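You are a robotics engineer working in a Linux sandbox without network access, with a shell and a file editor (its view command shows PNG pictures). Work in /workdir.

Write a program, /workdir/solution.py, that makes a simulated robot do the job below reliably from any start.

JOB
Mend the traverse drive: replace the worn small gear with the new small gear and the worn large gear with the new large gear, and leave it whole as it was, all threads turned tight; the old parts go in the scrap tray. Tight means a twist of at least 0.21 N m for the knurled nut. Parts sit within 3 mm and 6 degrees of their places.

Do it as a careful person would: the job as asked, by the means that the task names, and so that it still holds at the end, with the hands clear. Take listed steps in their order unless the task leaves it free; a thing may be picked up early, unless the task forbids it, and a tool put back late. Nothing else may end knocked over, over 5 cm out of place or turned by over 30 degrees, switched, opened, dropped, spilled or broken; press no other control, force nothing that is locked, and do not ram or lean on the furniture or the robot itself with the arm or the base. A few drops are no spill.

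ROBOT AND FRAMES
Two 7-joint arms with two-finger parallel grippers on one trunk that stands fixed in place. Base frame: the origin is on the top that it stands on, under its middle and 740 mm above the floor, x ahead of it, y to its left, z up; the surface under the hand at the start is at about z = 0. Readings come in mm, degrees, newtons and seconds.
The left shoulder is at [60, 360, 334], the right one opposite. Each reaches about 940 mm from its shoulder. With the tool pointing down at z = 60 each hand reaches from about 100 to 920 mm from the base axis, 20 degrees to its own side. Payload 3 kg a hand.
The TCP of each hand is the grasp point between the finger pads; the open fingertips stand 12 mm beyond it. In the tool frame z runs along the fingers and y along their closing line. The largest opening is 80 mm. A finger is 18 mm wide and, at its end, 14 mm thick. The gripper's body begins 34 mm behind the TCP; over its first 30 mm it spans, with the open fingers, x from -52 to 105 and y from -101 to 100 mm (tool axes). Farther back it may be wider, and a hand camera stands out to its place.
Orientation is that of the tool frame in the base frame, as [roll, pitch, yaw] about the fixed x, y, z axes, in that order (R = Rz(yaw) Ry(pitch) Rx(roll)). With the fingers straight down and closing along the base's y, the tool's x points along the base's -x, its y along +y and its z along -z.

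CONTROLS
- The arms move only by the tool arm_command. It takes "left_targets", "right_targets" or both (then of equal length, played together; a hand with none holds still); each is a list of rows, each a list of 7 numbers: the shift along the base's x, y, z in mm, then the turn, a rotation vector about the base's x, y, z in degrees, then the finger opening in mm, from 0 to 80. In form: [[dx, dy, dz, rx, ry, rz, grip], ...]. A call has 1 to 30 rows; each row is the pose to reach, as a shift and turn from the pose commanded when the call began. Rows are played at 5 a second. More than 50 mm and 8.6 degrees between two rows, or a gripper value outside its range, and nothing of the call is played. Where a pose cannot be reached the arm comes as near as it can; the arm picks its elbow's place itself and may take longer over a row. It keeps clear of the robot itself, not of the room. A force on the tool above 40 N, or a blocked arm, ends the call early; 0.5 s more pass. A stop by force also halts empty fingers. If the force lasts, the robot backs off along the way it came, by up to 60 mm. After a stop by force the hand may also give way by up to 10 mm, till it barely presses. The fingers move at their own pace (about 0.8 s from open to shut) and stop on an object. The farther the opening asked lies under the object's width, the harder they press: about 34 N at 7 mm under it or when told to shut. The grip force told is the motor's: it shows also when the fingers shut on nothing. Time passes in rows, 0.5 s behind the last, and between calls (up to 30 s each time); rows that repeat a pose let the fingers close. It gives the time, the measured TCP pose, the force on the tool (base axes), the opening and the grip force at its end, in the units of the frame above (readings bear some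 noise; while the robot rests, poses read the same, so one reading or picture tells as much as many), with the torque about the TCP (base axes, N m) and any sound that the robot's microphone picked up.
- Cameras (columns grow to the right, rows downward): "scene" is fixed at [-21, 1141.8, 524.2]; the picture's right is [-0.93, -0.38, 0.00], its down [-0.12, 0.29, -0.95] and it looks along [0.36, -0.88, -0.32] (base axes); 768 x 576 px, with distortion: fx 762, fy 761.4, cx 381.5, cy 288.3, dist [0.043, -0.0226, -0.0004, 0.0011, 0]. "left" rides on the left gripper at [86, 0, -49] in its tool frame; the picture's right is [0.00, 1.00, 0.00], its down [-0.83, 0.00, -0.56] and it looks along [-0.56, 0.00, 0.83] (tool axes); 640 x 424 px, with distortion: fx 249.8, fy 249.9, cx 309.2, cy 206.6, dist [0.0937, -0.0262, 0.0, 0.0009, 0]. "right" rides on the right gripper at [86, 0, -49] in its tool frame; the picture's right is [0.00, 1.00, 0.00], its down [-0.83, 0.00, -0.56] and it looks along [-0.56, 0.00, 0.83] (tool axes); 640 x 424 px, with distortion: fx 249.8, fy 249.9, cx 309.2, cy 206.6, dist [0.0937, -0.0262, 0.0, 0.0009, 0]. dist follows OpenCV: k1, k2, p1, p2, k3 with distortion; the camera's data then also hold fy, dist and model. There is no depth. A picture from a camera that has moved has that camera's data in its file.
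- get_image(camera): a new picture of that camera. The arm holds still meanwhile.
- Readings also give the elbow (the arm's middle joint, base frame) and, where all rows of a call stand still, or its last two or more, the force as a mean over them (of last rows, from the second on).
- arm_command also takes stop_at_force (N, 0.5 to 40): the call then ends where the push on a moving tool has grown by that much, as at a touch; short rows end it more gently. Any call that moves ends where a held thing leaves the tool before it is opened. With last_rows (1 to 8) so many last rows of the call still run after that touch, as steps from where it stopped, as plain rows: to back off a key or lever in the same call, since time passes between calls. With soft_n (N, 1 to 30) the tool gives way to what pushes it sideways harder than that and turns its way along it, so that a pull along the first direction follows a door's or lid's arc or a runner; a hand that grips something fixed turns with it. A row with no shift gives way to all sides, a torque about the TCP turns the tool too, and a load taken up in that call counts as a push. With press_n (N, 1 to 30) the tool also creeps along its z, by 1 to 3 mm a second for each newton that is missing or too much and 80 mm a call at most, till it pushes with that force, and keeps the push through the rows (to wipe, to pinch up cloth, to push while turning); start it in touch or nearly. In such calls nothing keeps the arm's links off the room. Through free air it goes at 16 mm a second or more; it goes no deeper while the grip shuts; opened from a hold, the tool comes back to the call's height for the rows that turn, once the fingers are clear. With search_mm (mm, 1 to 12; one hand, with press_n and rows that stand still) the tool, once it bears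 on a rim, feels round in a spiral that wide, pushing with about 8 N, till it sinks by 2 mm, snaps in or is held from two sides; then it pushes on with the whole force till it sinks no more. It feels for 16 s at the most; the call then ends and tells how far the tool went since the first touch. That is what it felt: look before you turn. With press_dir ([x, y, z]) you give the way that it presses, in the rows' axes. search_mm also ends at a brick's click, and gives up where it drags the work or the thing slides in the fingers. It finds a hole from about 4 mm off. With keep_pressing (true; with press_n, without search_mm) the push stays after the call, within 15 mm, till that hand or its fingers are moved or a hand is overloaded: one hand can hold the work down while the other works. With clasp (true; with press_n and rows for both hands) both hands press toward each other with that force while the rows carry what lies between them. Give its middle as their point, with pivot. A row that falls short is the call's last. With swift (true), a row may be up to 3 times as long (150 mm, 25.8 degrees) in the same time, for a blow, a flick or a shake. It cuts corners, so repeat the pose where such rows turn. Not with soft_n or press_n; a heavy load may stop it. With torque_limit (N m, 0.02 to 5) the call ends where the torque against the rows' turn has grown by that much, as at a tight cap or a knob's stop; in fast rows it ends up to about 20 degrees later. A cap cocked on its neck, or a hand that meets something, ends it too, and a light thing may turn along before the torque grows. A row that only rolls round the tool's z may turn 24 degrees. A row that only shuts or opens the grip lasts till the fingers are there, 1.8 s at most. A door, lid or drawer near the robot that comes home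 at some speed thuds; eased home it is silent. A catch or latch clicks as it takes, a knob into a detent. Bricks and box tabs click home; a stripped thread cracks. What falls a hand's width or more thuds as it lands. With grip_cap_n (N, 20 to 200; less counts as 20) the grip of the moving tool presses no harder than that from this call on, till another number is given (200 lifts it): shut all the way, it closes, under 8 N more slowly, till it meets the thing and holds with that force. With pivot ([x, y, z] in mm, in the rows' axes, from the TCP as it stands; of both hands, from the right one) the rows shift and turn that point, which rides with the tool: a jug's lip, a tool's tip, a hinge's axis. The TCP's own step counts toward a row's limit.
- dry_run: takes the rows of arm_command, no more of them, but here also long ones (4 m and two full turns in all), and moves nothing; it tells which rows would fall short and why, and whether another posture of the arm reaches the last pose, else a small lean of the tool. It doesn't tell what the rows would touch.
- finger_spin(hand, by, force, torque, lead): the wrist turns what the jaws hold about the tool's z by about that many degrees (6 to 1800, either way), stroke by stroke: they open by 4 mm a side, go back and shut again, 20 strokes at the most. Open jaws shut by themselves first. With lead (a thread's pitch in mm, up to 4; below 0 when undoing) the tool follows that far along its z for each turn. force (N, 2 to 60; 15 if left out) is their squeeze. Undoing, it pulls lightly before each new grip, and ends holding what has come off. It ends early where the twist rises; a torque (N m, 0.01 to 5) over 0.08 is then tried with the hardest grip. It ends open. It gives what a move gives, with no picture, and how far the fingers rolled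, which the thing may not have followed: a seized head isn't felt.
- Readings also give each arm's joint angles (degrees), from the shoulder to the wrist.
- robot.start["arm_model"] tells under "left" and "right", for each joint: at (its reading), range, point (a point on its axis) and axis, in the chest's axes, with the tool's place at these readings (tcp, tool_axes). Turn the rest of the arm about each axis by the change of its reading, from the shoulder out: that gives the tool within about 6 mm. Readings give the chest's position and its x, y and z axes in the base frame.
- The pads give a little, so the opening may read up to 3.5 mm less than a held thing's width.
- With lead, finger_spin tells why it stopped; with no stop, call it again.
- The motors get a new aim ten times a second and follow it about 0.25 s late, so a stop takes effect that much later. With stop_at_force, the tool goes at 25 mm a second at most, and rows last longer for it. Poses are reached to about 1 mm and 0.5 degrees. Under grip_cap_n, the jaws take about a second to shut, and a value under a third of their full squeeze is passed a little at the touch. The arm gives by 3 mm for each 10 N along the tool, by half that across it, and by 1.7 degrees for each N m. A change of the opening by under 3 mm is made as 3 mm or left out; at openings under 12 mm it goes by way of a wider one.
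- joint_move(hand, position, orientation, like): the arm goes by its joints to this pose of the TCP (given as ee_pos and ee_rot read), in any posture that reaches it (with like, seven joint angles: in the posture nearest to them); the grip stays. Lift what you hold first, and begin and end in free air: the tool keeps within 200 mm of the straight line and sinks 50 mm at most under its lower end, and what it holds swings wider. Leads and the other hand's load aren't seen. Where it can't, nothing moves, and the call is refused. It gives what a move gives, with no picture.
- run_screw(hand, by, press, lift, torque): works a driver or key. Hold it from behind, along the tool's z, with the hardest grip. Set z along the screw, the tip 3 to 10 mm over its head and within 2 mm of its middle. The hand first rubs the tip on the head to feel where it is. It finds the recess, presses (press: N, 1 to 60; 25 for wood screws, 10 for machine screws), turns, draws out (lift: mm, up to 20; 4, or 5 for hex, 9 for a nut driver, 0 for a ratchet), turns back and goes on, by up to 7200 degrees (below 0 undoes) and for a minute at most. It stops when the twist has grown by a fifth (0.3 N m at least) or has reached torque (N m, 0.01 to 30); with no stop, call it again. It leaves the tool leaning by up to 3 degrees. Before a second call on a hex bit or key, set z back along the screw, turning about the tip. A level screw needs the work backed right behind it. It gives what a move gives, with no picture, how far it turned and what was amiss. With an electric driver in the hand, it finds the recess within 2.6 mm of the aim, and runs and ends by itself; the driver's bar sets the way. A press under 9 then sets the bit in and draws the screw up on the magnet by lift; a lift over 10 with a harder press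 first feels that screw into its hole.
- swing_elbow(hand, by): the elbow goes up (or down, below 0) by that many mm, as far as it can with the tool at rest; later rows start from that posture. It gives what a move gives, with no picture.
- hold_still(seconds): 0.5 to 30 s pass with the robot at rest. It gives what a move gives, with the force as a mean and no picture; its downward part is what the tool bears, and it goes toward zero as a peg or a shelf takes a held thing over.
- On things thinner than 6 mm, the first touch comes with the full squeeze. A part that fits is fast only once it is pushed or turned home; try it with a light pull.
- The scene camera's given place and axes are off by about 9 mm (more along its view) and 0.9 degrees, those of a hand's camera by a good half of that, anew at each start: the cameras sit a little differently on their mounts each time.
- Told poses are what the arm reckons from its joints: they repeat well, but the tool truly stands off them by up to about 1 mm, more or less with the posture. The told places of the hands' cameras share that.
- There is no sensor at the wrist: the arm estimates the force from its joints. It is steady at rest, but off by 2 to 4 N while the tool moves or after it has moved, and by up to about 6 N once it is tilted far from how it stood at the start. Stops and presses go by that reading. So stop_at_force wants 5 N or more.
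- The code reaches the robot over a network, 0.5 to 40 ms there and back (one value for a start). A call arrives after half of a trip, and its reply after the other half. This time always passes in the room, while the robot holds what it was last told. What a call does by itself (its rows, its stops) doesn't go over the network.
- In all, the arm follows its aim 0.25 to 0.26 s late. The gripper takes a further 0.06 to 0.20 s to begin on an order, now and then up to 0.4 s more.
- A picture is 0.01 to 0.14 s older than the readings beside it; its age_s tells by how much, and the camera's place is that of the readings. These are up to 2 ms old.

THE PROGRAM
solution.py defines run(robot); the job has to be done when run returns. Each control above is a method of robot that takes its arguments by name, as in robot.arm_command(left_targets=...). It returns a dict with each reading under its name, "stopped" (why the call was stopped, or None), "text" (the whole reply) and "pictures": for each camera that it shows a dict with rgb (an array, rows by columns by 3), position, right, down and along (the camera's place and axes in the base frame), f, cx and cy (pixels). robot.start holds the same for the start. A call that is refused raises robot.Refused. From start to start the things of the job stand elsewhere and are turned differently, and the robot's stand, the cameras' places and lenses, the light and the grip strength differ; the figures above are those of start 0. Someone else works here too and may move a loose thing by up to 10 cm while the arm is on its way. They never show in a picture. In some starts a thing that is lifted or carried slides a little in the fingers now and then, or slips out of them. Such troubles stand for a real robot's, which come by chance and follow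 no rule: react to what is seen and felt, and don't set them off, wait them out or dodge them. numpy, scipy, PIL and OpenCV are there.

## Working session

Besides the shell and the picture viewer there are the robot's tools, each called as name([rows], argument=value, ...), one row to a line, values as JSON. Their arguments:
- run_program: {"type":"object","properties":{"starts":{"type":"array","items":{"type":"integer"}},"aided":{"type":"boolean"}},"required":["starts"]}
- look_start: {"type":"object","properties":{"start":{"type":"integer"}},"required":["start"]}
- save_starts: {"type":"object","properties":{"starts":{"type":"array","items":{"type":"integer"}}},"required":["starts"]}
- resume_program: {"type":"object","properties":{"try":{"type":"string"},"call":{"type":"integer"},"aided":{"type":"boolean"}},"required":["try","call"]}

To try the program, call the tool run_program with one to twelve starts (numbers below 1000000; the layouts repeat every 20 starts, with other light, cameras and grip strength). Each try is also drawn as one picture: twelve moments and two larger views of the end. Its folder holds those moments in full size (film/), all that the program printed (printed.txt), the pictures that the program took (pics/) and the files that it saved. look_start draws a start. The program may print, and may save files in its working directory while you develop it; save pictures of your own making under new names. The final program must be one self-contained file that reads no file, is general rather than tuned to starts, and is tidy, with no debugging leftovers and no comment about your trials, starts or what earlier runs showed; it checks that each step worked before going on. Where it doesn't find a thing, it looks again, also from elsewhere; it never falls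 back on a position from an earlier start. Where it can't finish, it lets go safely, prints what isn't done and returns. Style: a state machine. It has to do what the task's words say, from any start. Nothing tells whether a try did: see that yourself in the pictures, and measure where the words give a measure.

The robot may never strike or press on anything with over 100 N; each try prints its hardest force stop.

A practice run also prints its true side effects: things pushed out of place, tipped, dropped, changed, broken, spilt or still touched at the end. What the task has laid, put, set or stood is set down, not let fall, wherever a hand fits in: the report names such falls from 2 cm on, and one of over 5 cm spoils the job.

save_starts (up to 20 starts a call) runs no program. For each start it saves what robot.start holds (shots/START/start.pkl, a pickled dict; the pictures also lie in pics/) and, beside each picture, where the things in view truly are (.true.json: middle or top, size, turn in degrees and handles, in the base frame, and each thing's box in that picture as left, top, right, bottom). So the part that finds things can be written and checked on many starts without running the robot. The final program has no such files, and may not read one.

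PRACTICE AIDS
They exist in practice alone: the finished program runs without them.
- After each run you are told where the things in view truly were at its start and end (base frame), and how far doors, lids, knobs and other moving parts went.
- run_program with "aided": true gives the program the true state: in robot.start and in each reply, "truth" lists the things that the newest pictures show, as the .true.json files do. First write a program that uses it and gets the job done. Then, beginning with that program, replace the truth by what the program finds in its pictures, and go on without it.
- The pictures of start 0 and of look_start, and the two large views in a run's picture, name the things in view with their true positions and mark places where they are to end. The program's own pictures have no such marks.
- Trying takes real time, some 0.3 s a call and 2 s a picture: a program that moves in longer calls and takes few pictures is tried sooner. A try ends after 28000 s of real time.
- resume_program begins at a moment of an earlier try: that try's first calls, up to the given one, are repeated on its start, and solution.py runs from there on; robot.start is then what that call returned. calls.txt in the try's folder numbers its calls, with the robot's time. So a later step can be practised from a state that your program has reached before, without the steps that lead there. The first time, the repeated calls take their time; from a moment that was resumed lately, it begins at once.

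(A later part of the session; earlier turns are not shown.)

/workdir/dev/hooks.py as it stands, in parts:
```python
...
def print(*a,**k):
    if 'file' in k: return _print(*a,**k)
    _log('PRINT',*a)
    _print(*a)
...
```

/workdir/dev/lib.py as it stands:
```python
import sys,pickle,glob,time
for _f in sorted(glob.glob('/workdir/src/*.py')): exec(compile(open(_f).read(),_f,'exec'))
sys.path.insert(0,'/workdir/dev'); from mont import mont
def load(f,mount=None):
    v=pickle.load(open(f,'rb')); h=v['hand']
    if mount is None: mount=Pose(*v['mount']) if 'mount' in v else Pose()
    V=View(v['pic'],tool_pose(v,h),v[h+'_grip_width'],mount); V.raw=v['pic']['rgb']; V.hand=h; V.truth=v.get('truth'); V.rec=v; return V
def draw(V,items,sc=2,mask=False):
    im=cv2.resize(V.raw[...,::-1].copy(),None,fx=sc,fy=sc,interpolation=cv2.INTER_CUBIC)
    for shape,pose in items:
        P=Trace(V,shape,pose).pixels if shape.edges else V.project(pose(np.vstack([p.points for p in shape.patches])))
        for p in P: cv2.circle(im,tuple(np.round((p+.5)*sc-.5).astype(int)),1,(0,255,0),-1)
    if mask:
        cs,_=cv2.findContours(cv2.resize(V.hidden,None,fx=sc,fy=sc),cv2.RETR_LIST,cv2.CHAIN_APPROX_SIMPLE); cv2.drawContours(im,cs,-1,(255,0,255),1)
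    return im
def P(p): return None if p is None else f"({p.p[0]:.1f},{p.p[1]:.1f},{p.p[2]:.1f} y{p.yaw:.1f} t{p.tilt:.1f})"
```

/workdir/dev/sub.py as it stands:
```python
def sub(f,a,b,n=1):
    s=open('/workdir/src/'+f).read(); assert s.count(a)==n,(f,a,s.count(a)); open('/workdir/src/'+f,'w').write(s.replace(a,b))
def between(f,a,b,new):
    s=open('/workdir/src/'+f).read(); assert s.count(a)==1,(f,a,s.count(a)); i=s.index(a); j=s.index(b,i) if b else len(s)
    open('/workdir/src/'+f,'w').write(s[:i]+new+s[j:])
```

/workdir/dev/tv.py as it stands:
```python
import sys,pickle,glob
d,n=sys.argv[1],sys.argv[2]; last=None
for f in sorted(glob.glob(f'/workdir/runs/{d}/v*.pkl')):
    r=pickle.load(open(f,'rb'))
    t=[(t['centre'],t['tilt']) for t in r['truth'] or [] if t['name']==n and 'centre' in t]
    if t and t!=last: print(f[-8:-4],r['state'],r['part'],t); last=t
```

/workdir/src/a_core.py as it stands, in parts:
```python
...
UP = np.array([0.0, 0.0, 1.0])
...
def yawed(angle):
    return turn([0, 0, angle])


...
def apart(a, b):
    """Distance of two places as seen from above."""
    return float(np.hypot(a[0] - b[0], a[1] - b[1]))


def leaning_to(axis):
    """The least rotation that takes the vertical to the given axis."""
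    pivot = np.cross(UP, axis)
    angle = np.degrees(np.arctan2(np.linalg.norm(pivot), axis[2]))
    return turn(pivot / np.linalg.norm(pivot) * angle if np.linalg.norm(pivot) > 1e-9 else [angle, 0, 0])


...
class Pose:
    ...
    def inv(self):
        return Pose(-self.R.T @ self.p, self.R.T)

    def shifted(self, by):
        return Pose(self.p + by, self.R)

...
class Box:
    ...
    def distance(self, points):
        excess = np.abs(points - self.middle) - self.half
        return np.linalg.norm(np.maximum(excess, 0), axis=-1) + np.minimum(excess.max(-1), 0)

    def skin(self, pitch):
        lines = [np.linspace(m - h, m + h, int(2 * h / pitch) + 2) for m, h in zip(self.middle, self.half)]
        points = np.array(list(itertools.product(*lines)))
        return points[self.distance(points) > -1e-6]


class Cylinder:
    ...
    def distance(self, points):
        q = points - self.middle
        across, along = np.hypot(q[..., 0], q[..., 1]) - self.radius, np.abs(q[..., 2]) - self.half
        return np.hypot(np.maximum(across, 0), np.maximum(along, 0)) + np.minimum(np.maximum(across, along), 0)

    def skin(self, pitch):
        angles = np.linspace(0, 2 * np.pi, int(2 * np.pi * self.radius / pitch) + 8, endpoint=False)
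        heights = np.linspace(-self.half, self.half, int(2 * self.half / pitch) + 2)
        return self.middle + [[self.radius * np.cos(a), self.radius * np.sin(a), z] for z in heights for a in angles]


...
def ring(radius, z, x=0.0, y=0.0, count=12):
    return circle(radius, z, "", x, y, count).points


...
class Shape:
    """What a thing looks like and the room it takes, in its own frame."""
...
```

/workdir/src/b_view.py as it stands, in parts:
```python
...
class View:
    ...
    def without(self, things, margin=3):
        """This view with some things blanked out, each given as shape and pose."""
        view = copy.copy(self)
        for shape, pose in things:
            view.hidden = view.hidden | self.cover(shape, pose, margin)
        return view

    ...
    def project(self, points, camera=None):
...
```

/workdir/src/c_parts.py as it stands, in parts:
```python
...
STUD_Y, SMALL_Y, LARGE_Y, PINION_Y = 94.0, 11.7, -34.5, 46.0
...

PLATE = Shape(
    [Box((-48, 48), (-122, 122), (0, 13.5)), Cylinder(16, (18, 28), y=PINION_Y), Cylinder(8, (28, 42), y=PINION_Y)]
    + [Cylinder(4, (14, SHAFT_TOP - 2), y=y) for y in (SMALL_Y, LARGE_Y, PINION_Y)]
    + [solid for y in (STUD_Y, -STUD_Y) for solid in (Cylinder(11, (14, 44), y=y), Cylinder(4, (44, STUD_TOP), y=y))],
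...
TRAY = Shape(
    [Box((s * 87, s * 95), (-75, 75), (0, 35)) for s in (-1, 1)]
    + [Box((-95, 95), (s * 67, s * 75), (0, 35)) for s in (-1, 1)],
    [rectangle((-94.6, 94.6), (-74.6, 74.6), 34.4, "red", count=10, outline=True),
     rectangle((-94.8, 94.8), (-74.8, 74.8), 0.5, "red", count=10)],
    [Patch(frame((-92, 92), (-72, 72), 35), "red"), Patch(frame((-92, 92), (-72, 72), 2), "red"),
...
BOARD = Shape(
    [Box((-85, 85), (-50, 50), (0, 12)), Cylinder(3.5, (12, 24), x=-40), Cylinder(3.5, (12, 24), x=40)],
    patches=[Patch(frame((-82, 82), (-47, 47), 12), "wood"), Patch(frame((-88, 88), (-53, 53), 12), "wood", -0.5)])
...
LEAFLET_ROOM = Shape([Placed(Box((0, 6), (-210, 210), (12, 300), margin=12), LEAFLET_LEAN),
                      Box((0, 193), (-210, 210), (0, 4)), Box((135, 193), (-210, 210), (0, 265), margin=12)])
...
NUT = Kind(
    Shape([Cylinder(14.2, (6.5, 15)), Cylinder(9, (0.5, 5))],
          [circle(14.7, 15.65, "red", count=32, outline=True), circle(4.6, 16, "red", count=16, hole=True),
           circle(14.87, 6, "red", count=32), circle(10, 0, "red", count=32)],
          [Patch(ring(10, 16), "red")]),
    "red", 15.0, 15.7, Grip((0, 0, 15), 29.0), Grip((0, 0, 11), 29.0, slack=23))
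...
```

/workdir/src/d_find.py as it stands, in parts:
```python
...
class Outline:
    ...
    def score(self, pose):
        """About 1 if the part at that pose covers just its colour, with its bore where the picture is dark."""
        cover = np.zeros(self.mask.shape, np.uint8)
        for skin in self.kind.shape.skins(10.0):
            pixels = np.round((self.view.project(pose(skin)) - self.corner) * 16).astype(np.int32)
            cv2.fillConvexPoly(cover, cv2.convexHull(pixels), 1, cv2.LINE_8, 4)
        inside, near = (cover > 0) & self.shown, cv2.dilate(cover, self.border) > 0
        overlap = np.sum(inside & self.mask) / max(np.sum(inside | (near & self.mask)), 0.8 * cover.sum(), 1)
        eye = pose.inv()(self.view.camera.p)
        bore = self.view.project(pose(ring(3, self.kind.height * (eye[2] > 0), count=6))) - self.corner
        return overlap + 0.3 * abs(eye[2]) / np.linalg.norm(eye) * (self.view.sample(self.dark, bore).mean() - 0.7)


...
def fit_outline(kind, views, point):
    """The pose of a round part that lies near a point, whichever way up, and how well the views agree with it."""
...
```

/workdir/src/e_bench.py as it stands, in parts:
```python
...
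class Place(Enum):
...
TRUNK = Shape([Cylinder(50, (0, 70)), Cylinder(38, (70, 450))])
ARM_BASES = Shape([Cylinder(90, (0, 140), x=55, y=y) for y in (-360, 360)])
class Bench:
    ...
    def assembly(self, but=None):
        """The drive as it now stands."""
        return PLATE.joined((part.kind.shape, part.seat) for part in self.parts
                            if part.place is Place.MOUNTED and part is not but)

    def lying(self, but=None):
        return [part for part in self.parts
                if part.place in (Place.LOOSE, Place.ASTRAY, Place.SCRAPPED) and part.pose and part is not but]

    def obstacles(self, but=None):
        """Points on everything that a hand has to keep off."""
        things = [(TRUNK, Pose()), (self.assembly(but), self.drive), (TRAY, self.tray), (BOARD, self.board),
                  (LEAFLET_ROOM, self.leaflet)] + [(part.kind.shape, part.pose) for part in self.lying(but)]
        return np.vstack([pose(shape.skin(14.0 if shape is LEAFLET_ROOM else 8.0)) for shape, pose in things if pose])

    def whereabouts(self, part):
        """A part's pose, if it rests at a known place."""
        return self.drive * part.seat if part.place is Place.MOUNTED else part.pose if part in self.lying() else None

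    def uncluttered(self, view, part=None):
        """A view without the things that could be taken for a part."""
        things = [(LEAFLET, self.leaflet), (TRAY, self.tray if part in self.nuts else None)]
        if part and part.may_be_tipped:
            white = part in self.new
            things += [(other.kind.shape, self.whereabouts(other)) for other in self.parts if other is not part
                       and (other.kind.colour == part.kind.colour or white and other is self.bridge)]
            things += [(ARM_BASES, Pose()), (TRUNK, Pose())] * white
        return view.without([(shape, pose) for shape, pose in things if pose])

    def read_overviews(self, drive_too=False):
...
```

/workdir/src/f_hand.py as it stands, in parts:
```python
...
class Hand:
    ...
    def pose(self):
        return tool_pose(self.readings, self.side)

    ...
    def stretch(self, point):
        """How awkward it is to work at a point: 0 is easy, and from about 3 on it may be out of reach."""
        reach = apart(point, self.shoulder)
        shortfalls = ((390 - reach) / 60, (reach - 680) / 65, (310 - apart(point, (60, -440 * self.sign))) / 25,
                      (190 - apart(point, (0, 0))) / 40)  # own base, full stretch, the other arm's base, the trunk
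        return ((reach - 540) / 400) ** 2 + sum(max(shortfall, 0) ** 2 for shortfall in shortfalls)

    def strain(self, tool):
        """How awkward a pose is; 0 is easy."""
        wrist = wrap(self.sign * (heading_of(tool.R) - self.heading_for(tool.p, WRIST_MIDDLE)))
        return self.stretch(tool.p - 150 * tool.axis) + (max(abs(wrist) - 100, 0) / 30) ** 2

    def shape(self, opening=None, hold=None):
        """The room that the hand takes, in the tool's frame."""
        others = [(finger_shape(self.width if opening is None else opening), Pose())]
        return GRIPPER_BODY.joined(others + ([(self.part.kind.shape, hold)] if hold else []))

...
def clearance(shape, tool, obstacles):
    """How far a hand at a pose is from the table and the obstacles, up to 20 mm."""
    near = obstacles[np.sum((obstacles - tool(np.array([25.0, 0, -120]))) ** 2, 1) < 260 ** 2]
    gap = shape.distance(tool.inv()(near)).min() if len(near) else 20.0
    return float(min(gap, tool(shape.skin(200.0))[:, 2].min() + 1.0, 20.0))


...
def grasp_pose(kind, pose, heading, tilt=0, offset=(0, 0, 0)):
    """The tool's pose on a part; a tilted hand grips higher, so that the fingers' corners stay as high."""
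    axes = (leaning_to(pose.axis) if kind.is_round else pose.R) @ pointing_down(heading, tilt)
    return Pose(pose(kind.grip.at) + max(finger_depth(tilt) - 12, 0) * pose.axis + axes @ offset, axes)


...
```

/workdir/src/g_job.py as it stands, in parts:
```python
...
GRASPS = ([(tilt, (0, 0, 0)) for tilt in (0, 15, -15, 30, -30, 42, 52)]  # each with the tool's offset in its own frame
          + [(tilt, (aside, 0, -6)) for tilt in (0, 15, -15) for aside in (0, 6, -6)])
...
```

```bash
cd /workdir && cat > /tmp/t.py <<'E'
exec(open('/workdir/dev/lib.py').read())
b=Bench(); b.drive=Pose([270.9,-30,0]); b.leaflet=Pose([443.9,-183.6,0],yawed(1)); b.tray=Pose([321,-370,0]); b.board=Pose([319,250,0])
v=load('runs/025_start113/v070.pkl')
h=Hand(None,'left',v.rec); h.drive=b.drive
for n in b.nuts: n.place=Place.LOOSE
b.nuts[0].pose=Pose([381.7,-118.6,0]); b.nuts[1].pose=Pose([381.9,20,-0.5])
for g in b.worn: g.place=Place.SCRAPPED
for g in b.new: g.place=Place.MOUNTED
obs=b.obstacles(b.nuts[1]); sh=h.shape(45); pose=b.nuts[1].pose
print('errand',h.stretch((b.drive*b.nuts[1].seat).p))
for tilt,off in GRASPS[:3]+GRASPS[7:8]:
    print(tilt,off,[(hd,round(h.strain(t:=grasp_pose(NUT,pose,hd,tilt,off)),1),round(clearance(sh,t,obs),1),round(clearance(sh,t.shifted(45*UP),obs),1)) for hd in range(0,360,30)])
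E
python /tmp/t.py | sed 's/np.float64//g'
```

```text
errand 0.39064362678624887
0 (0, 0, 0) [(0, 0.0, -16.0, -9.6), (30, 0.0, -2.6, 8.2), (60, 0.0, -17.4, -4.8), (90, 0.0, -22.4, -8.6), (120, 0.0, -11.1, -2.1), (150, 0.0, -3.3, 20.0), (180, 0.0, -3.3, 20.0), (210, 0.5, -3.3, 10.2), (240, 3.0, -17.4, -4.8), (270, 6.9, -22.4, -8.6), (300, 2.6, -11.1, -2.1), (330, 0.4, -14.9, -3.7)]
15 (0, 0, 0) [(0, 0.1, -4.5, 9.5), (30, 0.0, 3.5, 15.8), (60, 0.0, -12.9, -0.9), (90, 0.0, -22.1, -9.6), (120, 0.0, -24.5, -13.6), (150, 0.0, 0.5, 18.0), (180, 0.0, 2.1, 20.0), (210, 0.5, -11.3, 4.5), (240, 3.0, -21.9, -11.3), (270, 6.9, -22.6, -10.3), (300, 2.7, -8.2, 7.9), (330, 0.5, -2.6, 13.5)]
-15 (0, 0, 0) [(0, 0.0, -15.7, -15.1), (30, 0.0, -11.3, 4.5), (60, 0.0, -21.9, -11.3), (90, 0.1, -22.6, -10.3), (120, 0.1, -8.2, 7.9), (150, 0.1, -13.2, 0.1), (180, 0.1, -18.1, 14.3), (210, 0.6, -14.3, -1.0), (240, 3.0, -12.9, -0.9), (270, 6.8, -22.1, -9.6), (300, 2.6, -24.5, -13.6), (330, 0.4, -9.9, -15.3)]
0 (0, 0, -6) [(0, 0.0, -16.0, -5.9), (30, 0.0, -0.3, 10.9), (60, 0.0, -14.8, -2.6), (90, 0.0, -22.4, -4.1), (120, 0.0, -11.1, -2.1), (150, 0.0, 2.7, 20.0), (180, 0.0, 2.7, 20.0), (210, 0.5, 0.7, 13.5), (240, 3.0, -14.8, -2.6), (270, 6.9, -22.4, -4.1), (300, 2.6, -11.1, -2.1), (330, 0.4, -12.4, -3.6)]
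```

```bash
cd /workdir && for s in 104 107 112; do echo == $s; grep -v "dry short\|arm_co\|hold_s\|swing" runs/025_start$s/log.txt | awk '/STATE SIZE_UP/{c++} c>=1' | grep -B12 -m1 "not where it seemed" | cut -c1-150; done; python dev/tv.py 025_start104 "worn small gear" | tail -2;  python dev/tv.py 025_start107 "worn small gear" | tail -2; python dev/tv.py 025_start108 "small gear" | tail -32
```

```text
== 104
[774 c294]   outline [55] (329.9,30.4,21.4 h32.1 t50.5) tilt 130 dir -77 s 0.83
[774 c294]   sight v55 [('(473.8,121.1,1.6 h-0.6 t11.7)', 0.11)]
[774 c294]   sight v55 [('(245.3,119.3,6.5 h0.3 t8.6)', 0.56), ('(405.2,-42.1,9.0 h5.1 t30.4)', 0.26), ('(404.2,-39.7,9.9 h-4.0 t28.0)', 0.28)]
[774 c294]   sight v55 [('(248.6,123.7,3.5 h0.2 t5.2)', 0.66), ('(406.7,-43.1,6.6 h-3.1 t19.4)', 0.3), ('(394.7,-31.5,11.2 h0.3 t26.9)', 0.29)]
[774 c294]   part (329.9,30.4,21.4 h32.1 t50.5)
[774 c294] STATE SIZE_UP worn small gear
[780 c297]   view 56
[780 c297]   outline [56] (309.7,71.2,24.0 h161.4 t83.7) tilt 96 dir -17 s 0.66
[795 c305]   view 57
[795 c305]   outline [56, 57] (313.6,75.6,20.6 h35.9 t88.7) tilt 89 dir -53 s 0.58
[801 c308]   view 58
[801 c308]   outline [56, 57, 58] (312.8,73.9,20.0 h40.2 t85.3) tilt 85 dir -45 s 0.47
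[801 c308] PRINT Held up: the worn small gear is not where it seemed to be.
== 107
[859 c335]   sight v59 [('(222.0,-73.7,0.2 h-0.2 t6.6)', 0.21), ('(231.6,-39.4,9.6 h0.9 t23.9)', 0.28), ('(235.2,28.8,2.8 h0.1 t4.1)', 0.36)]
[859 c335]   sight v59 [('(225.2,-76.9,8.8 h-0.6 t11.2)', 0.31), ('(224.3,-36.9,10.6 h-2.5 t24.4)', 0.21), ('(234.7,30.4,2.2 h0.2 t3.3)', 0.34)]
[859 c335]   sight v59 [('(225.2,-76.9,8.8 h-0.6 t11.2)', 0.31), ('(224.3,-36.9,10.6 h-2.5 t24.4)', 0.21), ('(234.7,30.4,2.2 h0.2 t3.3)', 0.34)]
[859 c335]   sight v59 [('(222.0,-73.7,0.2 h-0.2 t6.6)', 0.21), ('(231.6,-39.4,9.6 h0.9 t23.9)', 0.28), ('(235.2,28.8,2.8 h0.1 t4.1)', 0.36)]
[859 c335]   part (392.9,-227.2,22.2 h31.2 t52.6)
[859 c335] STATE SIZE_UP worn small gear
[862 c338]   view 60
[862 c338]   outline [60] (392.9,-226.6,21.7 h33.1 t51.7) tilt 128 dir -77 s 0.85
[866 c341]   view 61
[866 c341]   outline [60, 61] (393.0,-229.6,28.7 h4.3 t81.5) tilt 99 dir -89 s 0.74
[884 c350]   view 62
[884 c350]   outline [60, 61, 62] (393.5,-229.1,26.2 h-11.1 t84.3) tilt 96 dir -91 s 0.62
[884 c350] PRINT Held up: the worn small gear is not where it seemed to be.
== 112
[306 c101] STATE SIZE_UP nut at the far end
[309 c104]   view 21
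[309 c104]   outline [21] (295.0,-8.5,14.8 h3.0 t40.0) tilt 40 dir 170 s 0.96
[313 c107]   view 22
[313 c107]   outline [21, 22] (288.9,-5.1,14.7 h-0.3 t8.4) tilt 8 dir -126 s 0.86
[320 c110]   view 23
[320 c110]   outline [21, 22, 23] (299.3,-5.4,27.7 h185.2 t79.3) tilt 101 dir -176 s 0.50
[320 c110] PRINT Held up: the nut at the far end is not where it seemed to be.
v054 SCRAP worn small gear [([321.0, 33.0, 76.0], 0)]
v055 FIND None [([318.0, 11.0, 39.0], 96)]
v058 SCRAP worn small gear [([395.0, -241.0, 61.0], 92)]
v059 FIND None [([393.0, -240.0, 26.0], 90)]
v074 PUT_ASIDE new small gear [([385.0, -212.0, 45.0], 132)]
v075 PUT_ASIDE new small gear [([318.0, -138.0, 55.0], 99)]
v076 FIND None [([314.0, -130.0, 15.0], 132)]
v081 PUT_ASIDE new small gear [([314.0, -130.0, 44.0], 132)]
v082 PUT_ASIDE new small gear [([363.0, -159.0, 57.0], 87)]
v083 FIND None [([390.0, -137.0, 12.0], 180)]
v088 PUT_ASIDE new small gear [([390.0, -138.0, 41.0], 179)]
v089 PUT_ASIDE new small gear [([362.0, -163.0, 53.0], 111)]
v090 FIND None [([363.0, -168.0, 15.0], 132)]
v095 PUT_ASIDE new small gear [([363.0, -168.0, 44.0], 132)]
v096 PUT_ASIDE new small gear [([363.0, -161.0, 55.0], 98)]
v097 FIND None [([379.0, -186.0, 12.0], 180)]
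v102 PUT_ASIDE new small gear [([379.0, -185.0, 42.0], 180)]
v103 PUT_ASIDE new small gear [([298.0, -240.0, 54.0], 105)]
v104 FIND None [([276.0, -228.0, 12.0], 180)]
v109 PUT_ASIDE new small gear [([275.0, -228.0, 42.0], 180)]
v110 PUT_ASIDE new small gear [([361.0, -159.0, 50.0], 135)]
v111 FIND None [([359.0, -160.0, 15.0], 130)]
v116 PUT_ASIDE new small gear [([359.0, -160.0, 45.0], 130)]
v117 PUT_ASIDE new small gear [([363.0, -161.0, 54.0], 109)]
v118 FIND None [([382.0, -172.0, 12.0], 180)]
v123 PUT_ASIDE new small gear [([382.0, -173.0, 42.0], 180)]
v124 PUT_ASIDE new small gear [([342.0, -141.0, 50.0], 125)]
v125 FIND None [([341.0, -142.0, 15.0], 132)]
v130 PUT_ASIDE new small gear [([342.0, -142.0, 45.0], 132)]
v131 PUT_ASIDE new small gear [([341.0, -142.0, 52.0], 117)]
v132 FIND None [([342.0, -143.0, 15.0], 132)]
v137 PUT_ASIDE new small gear [([343.0, -143.0, 45.0], 132)]
v138 FIND None [([373.0, -237.0, 12.0], 0)]
v143 PICK_UP new small gear [([374.0, -237.0, 42.0], 0)]
v144 SEAT new small gear [([220.0, -69.0, 74.0], 2)]
v145 CHECK_SEAT None [([220.0, -69.0, 30.0], 0)]
```

```bash
cd /workdir && grep -v "dry short" runs/025_start108/log.txt | awk '/STATE TURN_UP/{c++} c>=1' | grep "STATE TURN\|STATE PUT\|stop_at\|outline \[.*,.*,\|PRINT" | cut -c1-150 | awk '!/stop_at/ || prev!~/stop_at/ {print} {prev=$0}' | grep -v "STATE\|PRINT" | head -40;  grep -c "dry short" runs/025_start108/log.txt; echo; grep -v "dry short" runs/025_start109/log.txt | awk '/STATE TURN_UP/{c++} c>=1' | head -48 | cut -c1-200; python dev/tv.py 025_start109 "large gear" | tail -16
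```

```text
[983 c479]    arm_co l 18 {'stop_at_force': 8} (252.9,-112.6,33.6 h175.6 t5.0) F [2.7, 0.1, 0.0] w 57.1 q [-60, -43, 131, 126, 61, 41, 20]
[1009 c490]    arm_co l 20 {'stop_at_force': 6} (357.4,-178.0,22.9 h-30.0 t49.8) F [1.4, 1.2, 5.4] w 42.6 q [-79, -49, 141, 109, -128, 10, -1] stopped
[1017 c497]   outline [69] (382.5,-221.0,23.0 h-35.1 t49.7) tilt 130 dir 76 s 0.92
[1017 c497]   outline [69] (421.4,-243.3,20.1 h-28.7 t88.0) tilt 88 dir 1 s 0.74
[1017 c497]   outline [69] (421.4,-238.9,22.0 h-29.0 t87.7) tilt 88 dir 1 s 0.71
[1017 c497]   outline [69] (421.1,-244.9,19.9 h-55.5 t88.3) tilt 88 dir 3 s 0.73
[1021 c500]   outline [70] (382.8,-220.5,22.5 h-30.7 t50.9) tilt 129 dir 78 s 0.97
[1032 c504]   outline [70, 71] (382.8,-220.6,22.1 h-25.1 t50.3) tilt 130 dir 80 s 0.91
[1042 c509]   outline [70, 71, 72] (382.8,-220.6,22.2 h-28.2 t49.4) tilt 131 dir 79 s 0.89
[1060 c519]    arm_co l 19 {'stop_at_force': 8} (383.8,-216.4,18.7 h-26.6 t50.4) F [1.5, -0.6, 3.0] w 57.7 q [-78, -59, 134, 100, -109, 3, -12]
[1080 c531]    arm_co l 21 {'stop_at_force': 6} (320.1,-142.7,22.0 h-30.0 t9.8) F [4.1, 1.2, 4.7] w 36.8 q [-84, -44, 145, 112, 42, 46, -176]
[1088 c538]   outline [76] (314.0,-138.5,22.6 h-5.0 t52.0) tilt 128 dir 88 s 1.00
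[1088 c538]   outline [76] (417.4,-171.0,19.5 h-0.4 t77.9) tilt 78 dir 0 s 0.71
[1088 c538]   outline [76] (416.2,-172.0,21.1 h12.1 t78.7) tilt 79 dir -3 s 0.69
[1088 c538]   outline [76] (417.3,-166.3,20.7 h-5.6 t78.4) tilt 78 dir 1 s 0.72
[1088 c538]   outline [76] (416.9,-141.6,20.9 h-5.4 t78.8) tilt 79 dir 1 s 0.66
[1088 c538]   outline [76] (416.5,-164.1,23.8 h-6.3 t77.8) tilt 78 dir 2 s 0.70
[1088 c538]   outline [76] (416.5,-123.7,20.7 h-6.1 t78.5) tilt 79 dir 2 s 0.66
[1088 c538]   outline [76] (416.0,-115.2,21.0 h-3.9 t77.9) tilt 78 dir 1 s 0.66
[1088 c538]   outline [76] (415.6,-102.4,21.1 h-3.5 t78.1) tilt 78 dir 1 s 0.65
[1092 c541]   outline [77] (313.8,-138.4,22.8 h-7.5 t50.8) tilt 129 dir 87 s 1.00
[1096 c544]   outline [77, 78] (313.9,-138.3,22.3 h-4.8 t48.3) tilt 132 dir 88 s 0.94
[1100 c547]   outline [77, 78, 79] (314.0,-138.4,22.8 h-4.8 t50.0) tilt 130 dir 88 s 0.92
[1118 c555]    arm_co l 18 {'stop_at_force': 8} (313.8,-134.0,19.1 h88.4 t0.1) F [0.9, 2.9, 1.1] w 57.7 q [-79, -42, 145, 120, 46, 31, -60]
[1142 c569]    arm_co l 22 {'stop_at_force': 6} (356.6,-162.3,23.5 h29.8 t45.1) F [1.4, 0.5, 3.6] w 42.6 q [-73, -54, 141, 106, -18, 42, -58] stopped 
[1150 c576]   outline [83] (390.4,-137.2,23.3 h58.0 t4.0) tilt 176 dir 119 s 0.97
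[1153 c579]   outline [84] (389.9,-137.4,24.3 h244.2 t6.8) tilt 173 dir 32 s 0.99
[1162 c583]   outline [84, 85] (389.8,-136.9,24.0 h238.7 t8.2) tilt 172 dir 29 s 0.91
[1164 c586]   outline [84, 85, 86] (389.7,-136.7,23.8 h16.6 t24.6) tilt 155 dir -82 s 0.83
[1178 c591]    arm_co l 19 {'stop_at_force': 8} (389.9,-138.4,18.8 h202.8 t25.2) F [-0.6, 0.0, 3.3] w 57.7 q [-72, -54, 134, 114, 23, 27, 77]
[1209 c603]    arm_co l 22 {'stop_at_force': 6} (356.8,-160.4,22.3 h-29.7 t45.1) F [0.7, 2.8, 7.0] w 42.6 q [-85, -45, 145, 111, -127, 9, -7]
[1218 c610]   outline [90] (356.7,-165.0,23.6 h147.4 t45.8) tilt 134 dir -19 s 0.88
[1218 c610]   outline [90] (421.0,-223.3,20.7 h-46.8 t87.9) tilt 88 dir 2 s 0.68
[1222 c613]   outline [91] (357.9,-165.7,27.0 h147.1 t47.6) tilt 132 dir -20 s 0.88
[1227 c616]   outline [91, 92] (355.8,-165.0,22.6 h148.3 t47.6) tilt 132 dir -19 s 0.94
[1231 c619]   outline [91, 92, 93] (355.9,-164.5,22.5 h147.8 t47.5) tilt 132 dir -19 s 0.92
[1259 c632]    arm_co r 18 {'stop_at_force': 8} (359.8,-165.9,19.5 h176.2 t14.6) F [2.1, 1.3, -2.0] w 57.7 q [-13, 24, 36, 152, -20, 21, 45]
[1281 c643]    arm_co r 21 {'stop_at_force': 6} (357.8,-158.1,22.9 h150.0 t20.0) F [1.4, 0.5, -1.6] w 42.6 q [92, 30, -50, 161, -27, -7, 104] stopped 
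[1290 c650]   outline [97] (378.6,-186.1,23.5 h211.2 t10.4) tilt 170 dir -164 s 0.97
[1291 c653]   outline [98] (378.3,-185.8,23.2 h56.8 t3.8) tilt 176 dir -62 s 0.99
96

[921 c403] STATE TURN_UP new large gear
[926 c404]    arm_co r 1  (400.5,75.3,102.6 h239.9 t10.0) F [1.9, 0.4, -1.1] w 69.5 q [5, 37, 48, 116, -36, 53, 16]
[931 c406]    arm_co r 20  (395.0,68.0,66.3 h-0.5 t14.9) F [1.4, 1.6, -1.4] w 69.5 q [-13, 59, 64, 116, -52, 56, -99]
[931 c407]   view 73
[932 c408]    arm_co r 2  (395.0,66.9,66.3 h-0.6 t14.9) F [0.7, 1.1, -1.2] w 69.5 q [-13, 59, 64, 117, -52, 56, -99]
[932 c409]    arm_co r 2  (395.3,67.4,66.2 h-1.1 t14.9) F [-1.4, 3.7, -1.4] w 69.5 q [-13, 59, 64, 117, -52, 56, -98]
[933 c410]    arm_co r 2  (395.4,67.4,66.2 h-0.6 t14.9) F [-0.2, 3.0, -1.6] w 69.5 q [-13, 59, 64, 116, -52, 56, -99]
[938 c411]    arm_co r 19 {'stop_at_force': 8} (394.9,67.5,21.2 h-0.6 t15.4) F [1.1, 0.4, 2.3] w 69.5 q [-10, 63, 59, 115, -55, 53, -98]
[939 c412]    arm_co r 1  (395.5,68.1,24.1 h-0.5 t15.4) F [2.3, 0.5, 8.0] w 38.4 q [-10, 63, 59, 115, -55, 53, -98]
[940 c413]    arm_co r 2  (395.5,68.1,24.1 h-0.5 t15.4) F [2.3, 0.5, 7.8] w 38.4 q [-10, 63, 59, 115, -55, 53, -98]
[942 c414]    arm_co r 7  (394.2,67.1,51.0 h-0.5 t15.6) F [1.9, 0.8, -1.4] w 24.2 q [-12, 61, 62, 116, -52, 56, -99]
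[942 c414] PRINT Held up: the new large gear has tipped over.
[942 c414] STATE PUT_ASIDE new large gear
[942 c415]   view 74
[950 c416]    swing_ r 0 {'by': 200} (395.0,67.6,51.6 h-0.6 t15.4) F [-1.1, 1.7, -2.0] w 24.1 q [29, 32, 19, 119, 1, 39, -133] right hand out of reach, approached as far as the arm can: row 1
[953 c418]    arm_co r 14  (447.3,-78.3,63.7 h-48.3 t44.8) F [0.5, 0.1, 3.9] w 9.8 q [89, 32, -41, 134, -43, 36, -41] stopped in row 11 (right hand): the held thing left the tool; the commanded pose i
[953 c418] PRINT Held up: the right arm was stopped: stopped in row 11 (right hand): the held thing left the tool; the commanded pose is now the measured one.
[953 c418] STATE RECOVER new large gear
[954 c419]    hold_s r 0 {'seconds': 1.0} (447.3,-78.4,63.7 h-48.3 t44.9) F [0.4, 0.1, 3.9] w 9.8 q [89, 32, -41, 134, -43, 36, -41]
[956 c421]    arm_co r 8  (446.6,-78.7,98.0 h-48.2 t44.7) F [0.0, 2.0, 0.0] w 9.6 q [90, 25, -42, 136, -44, 40, -43]
[956 c421] STATE PUT_ASIDE new large gear
[956 c422]   view 75
[963 c424]    arm_co r 4  (458.9,-114.6,63.7 h-59.9 t60.0) F [0.4, 2.0, 5.5] w 9.6 q [89, 40, -40, 128, -38, 52, -35]
[963 c425]   view 76
[964 c426]    arm_co r 2  (458.9,-114.6,63.7 h-59.9 t60.0) F [0.3, 1.9, 5.6] w 9.6 q [89, 40, -40, 128, -38, 52, -35]
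[965 c427]    arm_co r 2  (458.9,-114.7,63.7 h-59.9 t59.9) F [-0.1, 0.7, 1.3] w 9.6 q [89, 40, -40, 128, -38, 52, -36]
[966 c428]    arm_co r 2  (459.0,-114.4,63.7 h-60.4 t60.3) F [-0.1, 2.5, 0.4] w 9.6 q [89, 40, -40, 128, -38, 53, -36]
[967 c429]    arm_co r 22 {'stop_at_force': 6} (459.0,-114.5,63.6 h-60.4 t60.3) F [-0.1, 2.5, 0.6] w 9.5 q [90, 40, -40, 128, -37, 52, -36] stopped in row 3 (right hand): the force on the tool changed
[967 c429] PRINT Held up: the new large gear met something on the way down.
[967 c429] STATE RECOVER new large gear
[969 c430]    hold_s r 0 {'seconds': 1.0} (459.0,-114.4,63.6 h-60.4 t60.3) F [-0.2, 2.5, 0.6] w 9.5 q [90, 40, -40, 128, -37, 52, -36]
[971 c432]    arm_co r 8  (458.9,-114.6,99.8 h-60.4 t60.3) F [3.1, 2.0, -1.1] w 9.5 q [92, 35, -43, 129, -39, 56, -37]
[971 c432] STATE PUT_ASIDE new large gear
[971 c433]   view 77
[977 c435]    arm_co r 6  (361.6,-114.8,64.1 h270.0 t44.7) F [2.6, 2.1, 2.5] w 9.5 q [87, 28, -35, 134, -12, 58, -29]
[977 c436]   view 78
[977 c436] PRINT Held up: the place for the new large gear is not as it was.
[977 c436] STATE RECOVER new large gear
[978 c437]    hold_s r 0 {'seconds': 1.0} (361.5,-114.9,64.1 h269.9 t44.7) F [2.4, 2.0, 2.6] w 9.5 q [87, 28, -35, 134, -12, 58, -29]
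[980 c439]    arm_co r 7  (361.8,-115.4,98.9 h-89.9 t44.9) F [1.6, 4.8, 0.1] w 9.5 q [88, 23, -37, 135, -15, 62, -28]
[980 c439] STATE PUT_ASIDE new large gear
[980 c440]   view 79
[986 c442]    arm_co r 9  (141.3,25.3,63.5 h270.0 t59.9) F [-0.5, 2.6, -0.3] w 9.5 q [101, 40, -20, 111, 2, 89, -13]
[986 c443]   view 80
[987 c444]    arm_co r 2  (141.5,25.2,63.5 h270.0 t60.1) F [1.1, 1.8, 0.1] w 9.5 q [101, 40, -20, 111, 2, 89, -13]
[989 c445]    arm_co r 22 {'stop_at_force': 6} (142.5,26.0,63.7 h269.9 t59.9) F [0.9, 1.9, -2.6] w 9.5 q [45, 47, 38, 109, -26, 97, 14] stopped in row 1 (right hand): the force on the tool changed by 
[989 c445] PRINT Held up: the new large gear met something on the way down.
[989 c445] STATE RECOVER new large gear
v080 PUT_ASIDE new large gear [([135.0, 18.0, 28.0], 92)]
v081 PUT_ASIDE new large gear [([135.0, 19.0, 64.0], 91)]
v082 PUT_ASIDE new large gear [([137.0, 163.0, 28.0], 91)]
v083 PUT_ASIDE new large gear [([136.0, 163.0, 65.0], 91)]
v084 PUT_ASIDE new large gear [([156.0, -102.0, 28.0], 91)]
v085 PUT_ASIDE new large gear [([154.0, -102.0, 64.0], 90)]
v086 PUT_ASIDE new large gear [([542.0, -234.0, 28.0], 90)]
v087 PUT_ASIDE new large gear [([541.0, -234.0, 65.0], 91)]
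v088 PUT_ASIDE new large gear [([540.0, -335.0, 28.0], 91)]
v089 PUT_ASIDE new large gear [([540.0, -334.0, 65.0], 90)]
v090 PUT_ASIDE new large gear [([263.0, -112.0, 28.0], 90)]
v091 PUT_ASIDE new large gear [([263.0, -112.0, 64.0], 90)]
v092 PUT_ASIDE new large gear [([458.0, 344.0, 37.0], 90)]
v093 PUT_ASIDE new large gear [([457.0, 345.0, 74.0], 90)]
v094 PUT_ASIDE new large gear [([434.0, 452.0, 38.0], 90)]
v095 PUT_ASIDE new large gear [([434.0, 453.0, 75.0], 90)]
```

```bash
cd /workdir && python - <<'E'
exec(open('/workdir/dev/lib.py').read())
rows=[]
for s,ns,c in ((104,(56,57,58),(318,11,39)),(107,(60,61,62),(393,-240,26)),(112,(21,22,23),(288,-6,22)),(110,(33,34,35),(305,17,16))):
    ims=[]
    for n in ns:
        v=load(f'/workdir/runs/025_start{s}/v{n:03d}.pkl'); p=v.project(np.array(c,float))
        w=110 if s!=110 else 200
        im=cv2.getRectSubPix(v.raw[...,::-1].copy(),(2*w,int(1.3*w)),tuple(map(float,p))); ims.append(cv2.resize(im,(420,273)))
    rows.append(np.hstack(ims))
cv2.imwrite('/tmp/m.png',np.vstack(rows))
E
python dev/tv.py 025_start110 "shaft bridge" | tail -2; python dev/tv.py 025_start108 "shaft bridge" | tail -3
```

```text
v028 PUT_ASIDE bridge [([219.0, 19.0, 90.0], 0)]
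v029 FIND None [([305.0, 17.0, 16.0], 90)]
v153 FIND None [([260.0, 100.0, 13.0], 0)]
v155 PICK_UP bridge [([260.0, 100.0, 43.0], 0)]
v156 CHECK_SEAT None [([250.0, -1.0, 27.0], 114)]
```

View /tmp/m.png

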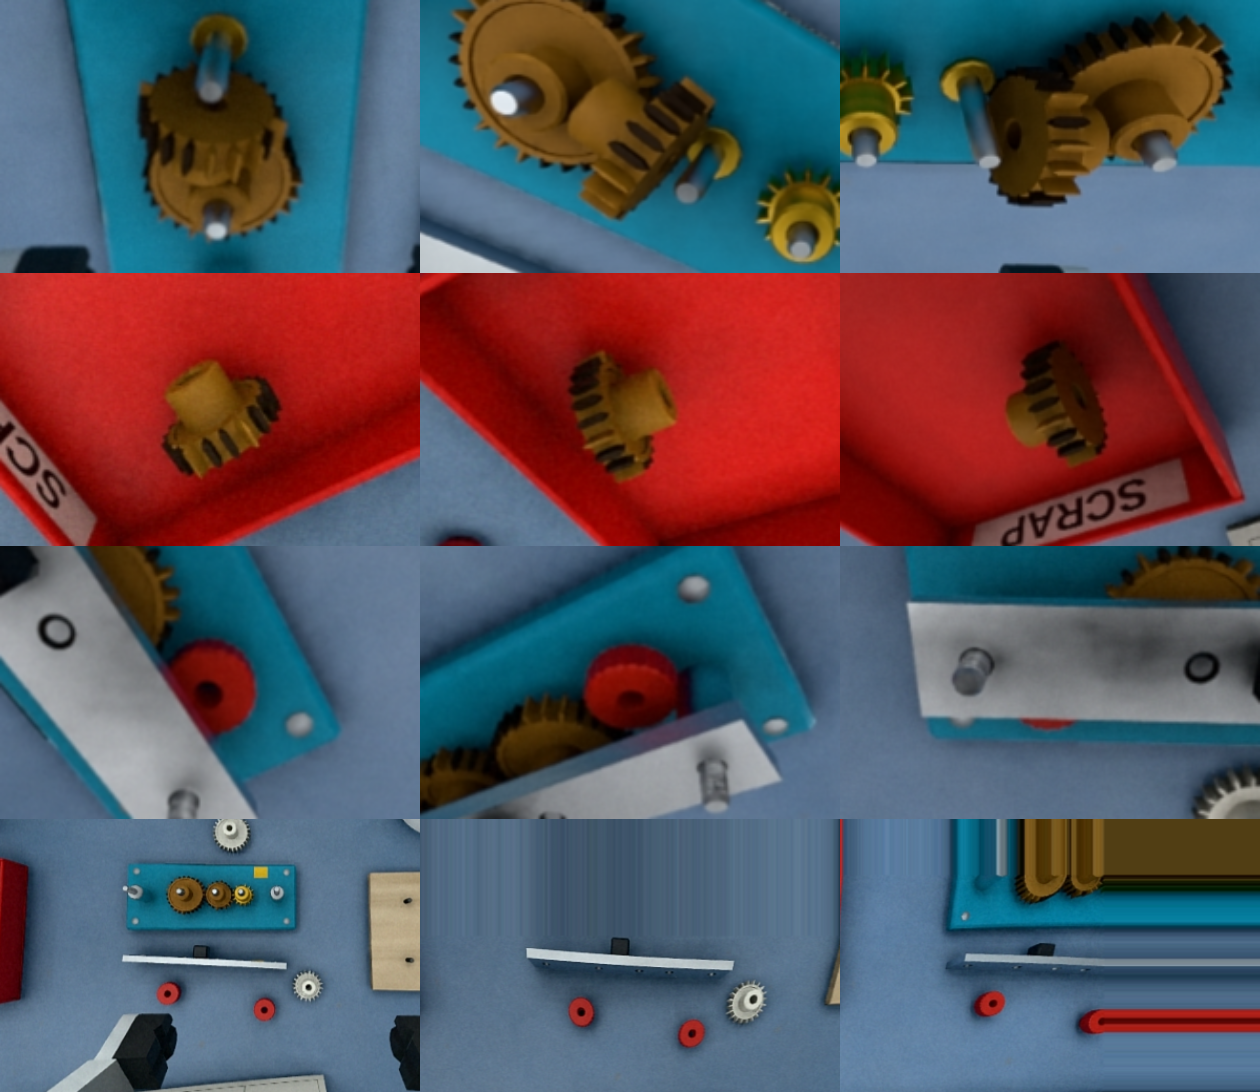

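```bash
cd /workdir && cat > dev/su_cases.py <<'E'
# collect SIZE_UP cases with a bench rebuilt from the truth
exec(open('/workdir/dev/lib.py').read())
import re
TN={'nut':'knurled nut','bridge':'shaft bridge','worn small':'worn small gear','worn large':'worn large gear','new small':'small gear','new large':'large gear'}
def tname(n): return next(v for k,v in TN.items() if n.startswith(k))
def cases(runs):
    for d in sorted(sum((glob.glob(f'/workdir/runs/{r}_*') for r in runs),[])):
        L=open(d+'/log.txt').read().split('\n'); seen=set()
        bench=[l for l in L if '  bench' in l]
        for i,l in enumerate(L):
            if 'STATE SIZE_UP' not in l: continue
            name=l.split('SIZE_UP ')[1]; views=[]
            for m in L[i+1:]:
                if 'STATE' in m: break
                if '  view' in m: views.append(int(m.split()[-1]))
            if len(views)!=3: continue
            o=[m for m in L[i+1:i+80] if '  outline [%d]'%views[0] in m]
            g=re.search(r'part \(([-\d.]+),([-\d.]+),([-\d.]+)',L[i-1])
            if not g: continue
            g=np.array(list(map(float,g.groups())))
            key=(name,tuple((g//15).astype(int)))
            if key in seen: continue
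            seen.add(key)
            yield d,name,views,g,[b for b in bench][2]
def rebuild(d,name,views,bl):
    T={}
    recs=[pickle.load(open(f'{d}/v{n:03d}.pkl','rb')) for n in range(max(1,views[0]-4),views[-1]+1)]
    for r in recs:
        names={t['name'] for t in r['truth'] or [] if 'centre' in t}
        for n in names:
            new=[t for t in r['truth'] if t['name']==n and 'centre' in t]
            T[n]=new if len(new)>=len(T.get(n,[])) or r is recs[-1] and n!='knurled nut' else T[n]
    ps=[Pose([float(a),float(b),0],yawed(float(h))) for a,b,c,h in re.findall(r'\(([-\d.]+),([-\d.]+),([-\d.]+) h([-\d.]+)',bl)]
    b=Bench(); b.drive,b.tray=ps[:2]; b.leaflet=max(ps[2:4],key=lambda p:p.p[0]-abs(p.p[1])/2)
    part=next(p for p in b.parts if p.name==name)
    for p in b.parts:
        p.place=Place.HELD
        for t in T.get(tname(p.name),[]):
            if np.linalg.norm((b.drive*p.seat)([0,0,p.kind.height/2])-t['centre'])<4 and t['tilt']<3 and p is not part: p.place=Place.MOUNTED
    part.place=Place.ASTRAY
    return b,part,T.get(tname(name),[])
if __name__=='__main__':
    out=[]
    for d,name,views,g,bl in cases(['023','024','025']):
        b,part,tr=rebuild(d,name,views,bl)
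        t=min(tr,key=lambda t:apart(t['centre'],g)) if tr else None
        if part.kind is NUT and t:
            for o in tr:
                if o is not t:
                    other=next(n for n in b.nuts if n is not part)
                    if other.place is Place.HELD: other.place=Place.LOOSE; other.pose=Pose(np.array(o['centre'])-[0,0,8])
        out.append((d,name,views,g,[(p.place.name,p.pose and p.pose.p) for p in b.parts],[(p.p,p.R) for p in (b.drive,b.tray,b.leaflet)],t))
    pickle.dump(out,open('/workdir/dev/su.pkl','wb')); print(len(out))
E
python dev/su_cases.py
cat > dev/t_su.py <<'E'
exec(open('/workdir/dev/lib.py').read())
from multiprocessing import Pool
def one(c):
    d,name,views,g,places,big,t=c
    b=Bench(); b.drive,b.tray,b.leaflet=(Pose(*x) for x in big)
    for p,(pl,pos) in zip(b.parts,places): p.place=Place[pl]; p.pose=None if pos is None else Pose(pos)
    part=next(p for p in b.parts if p.name==name); kind=part.kind
    mid=np.array([g[0],g[1],max(g[2],8)]); V=[]
    for n in views:
        v=b.uncluttered(load(f'{d}/v{n:03d}.pkl'),part)
        if hasattr(b,'unobscured'): v=b.unobscured(v,part,mid)
        V.append(v); pose,s=fit_outline(kind,V,mid); mid=pose(kind.rim.at)
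    c=pose([0,0,kind.height/2])
    err=np.linalg.norm(c-t['centre']) if t else 999
    real=t is not None and apart(t['centre'],g)<45
    return d[-12:],name,views[0],real,round(float(err),1),t and t['tilt'],round(pose.tilt),round(s,2)
if __name__=='__main__':
    C=pickle.load(open('/workdir/dev/su.pkl','rb'))
    with Pool(2) as p: R=p.map(one,C)
    pickle.dump(R,open(sys.argv[1],'wb'))
    good=[r for r in R if r[3] and r[4]<5 and abs(r[5]-r[6])<20]
    print(len(R),'real',sum(r[3] for r in R),'good',len(good),'good&accepted',sum(r[7]>0.68 for r in good))
    for r in R:
        if (r not in good or r[7]<0.72) : print(*r)
E
time python dev/t_su.py /tmp/r0.pkl
```

```text
115
115 real 110 good 98 good&accepted 94
/023_start80 new small gear 48 False 279.6 0 178 0.96
/023_start84 nut at the pinion's end 64 False 85.3 0 178 1.03
/023_start84 nut at the far end 87 True 44.4 0 177 1.02
/023_start96 nut at the far end 19 False 168.0 0 178 1.03
024_start102 worn small gear 37 True 9.3 0 99 0.69
/024_start90 worn small gear 45 True 9.6 0 93 0.66
/024_start90 worn small gear 60 True 11.4 0 74 0.65
/024_start90 worn small gear 105 True 10.9 0 75 0.64
/024_start90 worn small gear 115 True 10.0 0 84 0.69
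025_start104 worn small gear 56 True 1.7 96 91 0.41
025_start104 worn small gear 83 True 2.5 96 100 0.5
025_start104 worn small gear 99 True 10.9 96 130 0.55
025_start104 worn small gear 116 True 17.9 96 73 0.55
025_start104 worn small gear 131 True 2.8 96 102 0.55
025_start104 worn small gear 145 True 17.5 96 74 0.55
025_start104 worn small gear 161 True 19.2 96 89 0.45
025_start107 worn small gear 60 True 1.3 90 96 0.62
025_start111 nut at the pinion's end 83 True 32.9 0 178 1.03
025_start111 nut at the far end 107 False 278.7 0 144 0.42
025_start111 nut at the far end 116 False 999.0 None 178 0.99
025_start112 nut at the far end 21 True 5.5 0 101 0.5
real	1m28.019s
user	2m46.865s
sys	0m0.960s
```

```bash
cd /workdir && cat > /tmp/ed.py <<'E'
exec(open('/workdir/dev/sub.py').read())
between('e_bench.py','    def obstacles(self','    def whereabouts(','''    def things(self, but=None):
        """Everything that a hand has to keep off, each as shape and pose."""
        things = [(TRUNK, Pose()), (self.assembly(but), self.drive), (TRAY, self.tray), (BOARD, self.board),
                  (LEAFLET_ROOM, self.leaflet)] + [(part.kind.shape, part.pose) for part in self.lying(but)]
        return [(shape, pose) for shape, pose in things if pose]

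    def obstacles(self, but=None):
        """Points spread over all those things."""
        return np.vstack([pose(shape.skin(14.0 if shape is LEAFLET_ROOM else 8.0)) for shape, pose in self.things(but)])

''')
sub('e_bench.py','''            things += [(ARM_BASES, Pose()), (TRUNK, Pose())] * white
        return view.without([(shape, pose) for shape, pose in things if pose])
''','''            things += [(ARM_BASES, Pose()), (TRUNK, Pose())] * white + [(PINION, self.drive)] * (part in self.worn)
        return view.without([(shape, pose) for shape, pose in things if pose])

    def unobscured(self, view, part, point):
        """A view without the things that stand before a part at that point."""
        to_eye = (view.camera.p - point) / np.linalg.norm(view.camera.p - point)
        sight = np.vstack([point + ring(part.kind.radius - 3, z) @ leaning_to(to_eye).T for z in range(15, 130, 4)])
        return view.without([(Shape([solid]), pose) for shape, pose in self.things(part) for solid in shape.solids
                             if solid.distance(pose.inv()(sight)).min() < 0], margin=2)
''')
sub('c_parts.py','''PLATE = Shape(
    [Box((-48, 48), (-122, 122), (0, 13.5)), Cylinder(16, (18, 28), y=PINION_Y), Cylinder(8, (28, 42), y=PINION_Y)]
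''','''PINION = Shape([Cylinder(16, (18, 28), y=PINION_Y), Cylinder(8, (28, 42), y=PINION_Y)])
PLATE = Shape(
    [Box((-48, 48), (-122, 122), (0, 13.5)), *PINION.solids]
''')
E
python /tmp/ed.py; python dev/t_su.py /tmp/r1.pkl | grep -v "1.0[0-9]$"; sed -i 's/0.8 \* cover.sum()/0.55 * cover.sum()/' src/d_find.py;  python dev/t_su.py /tmp/r2.pkl | grep -v "1.0[0-9]$"
```

```text
115 real 110 good 95 good&accepted 92
/023_start80 new small gear 48 False 279.6 0 178 0.96
024_start101 worn large gear 52 True 10.6 0 108 0.45
024_start102 worn small gear 37 True 10.5 0 98 0.72
/024_start90 worn small gear 45 True 10.9 0 92 0.68
/024_start90 worn small gear 60 True 11.3 0 99 0.66
/024_start90 worn small gear 105 True 11.9 0 99 0.66
/024_start90 worn small gear 115 True 12.0 0 109 0.69
/024_start99 worn large gear 48 True 1.0 5 7 0.63
025_start104 worn small gear 56 True 13.6 96 112 0.4
025_start104 worn small gear 83 True 22.2 96 100 0.47
025_start104 worn small gear 99 True 17.9 96 99 0.51
025_start104 worn small gear 116 True 20.9 96 86 0.47
025_start104 worn small gear 131 True 2.0 96 100 0.54
025_start104 worn small gear 145 True 18.4 96 93 0.49
025_start104 worn small gear 161 True 21.5 96 99 0.42
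025_start107 worn small gear 60 True 1.3 90 96 0.62
025_start111 nut at the far end 107 False 278.7 0 144 0.42
025_start111 nut at the far end 116 False 999.0 None 178 0.99
025_start112 nut at the far end 21 True 5.5 0 102 0.49
115 real 110 good 95 good&accepted 92
/023_start80 new small gear 48 False 279.6 0 178 0.96
024_start101 worn large gear 52 True 10.6 0 108 0.45
024_start102 worn small gear 37 True 10.2 0 96 0.76
/024_start90 worn small gear 45 True 9.9 0 93 0.75
/024_start90 worn small gear 60 True 10.3 0 102 0.73
/024_start90 worn small gear 105 True 10.1 0 101 0.74
/024_start90 worn small gear 115 True 10.3 0 93 0.74
/024_start99 worn large gear 48 True 5.2 5 157 0.55
025_start104 worn small gear 56 True 1.6 96 91 0.54
025_start104 worn small gear 83 True 16.1 96 96 0.5
025_start104 worn small gear 99 True 17.0 96 114 0.6
025_start104 worn small gear 116 True 18.3 96 84 0.56
025_start104 worn small gear 131 True 1.2 96 98 0.66
025_start104 worn small gear 145 True 18.4 96 112 0.58
025_start104 worn small gear 161 True 17.7 96 87 0.52
025_start107 worn small gear 60 True 1.3 90 96 0.62
025_start111 nut at the far end 107 False 278.7 0 144 0.42
025_start111 nut at the far end 116 False 999.0 None 178 0.99
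025_start112 nut at the far end 21 True 6.0 0 106 0.49
```

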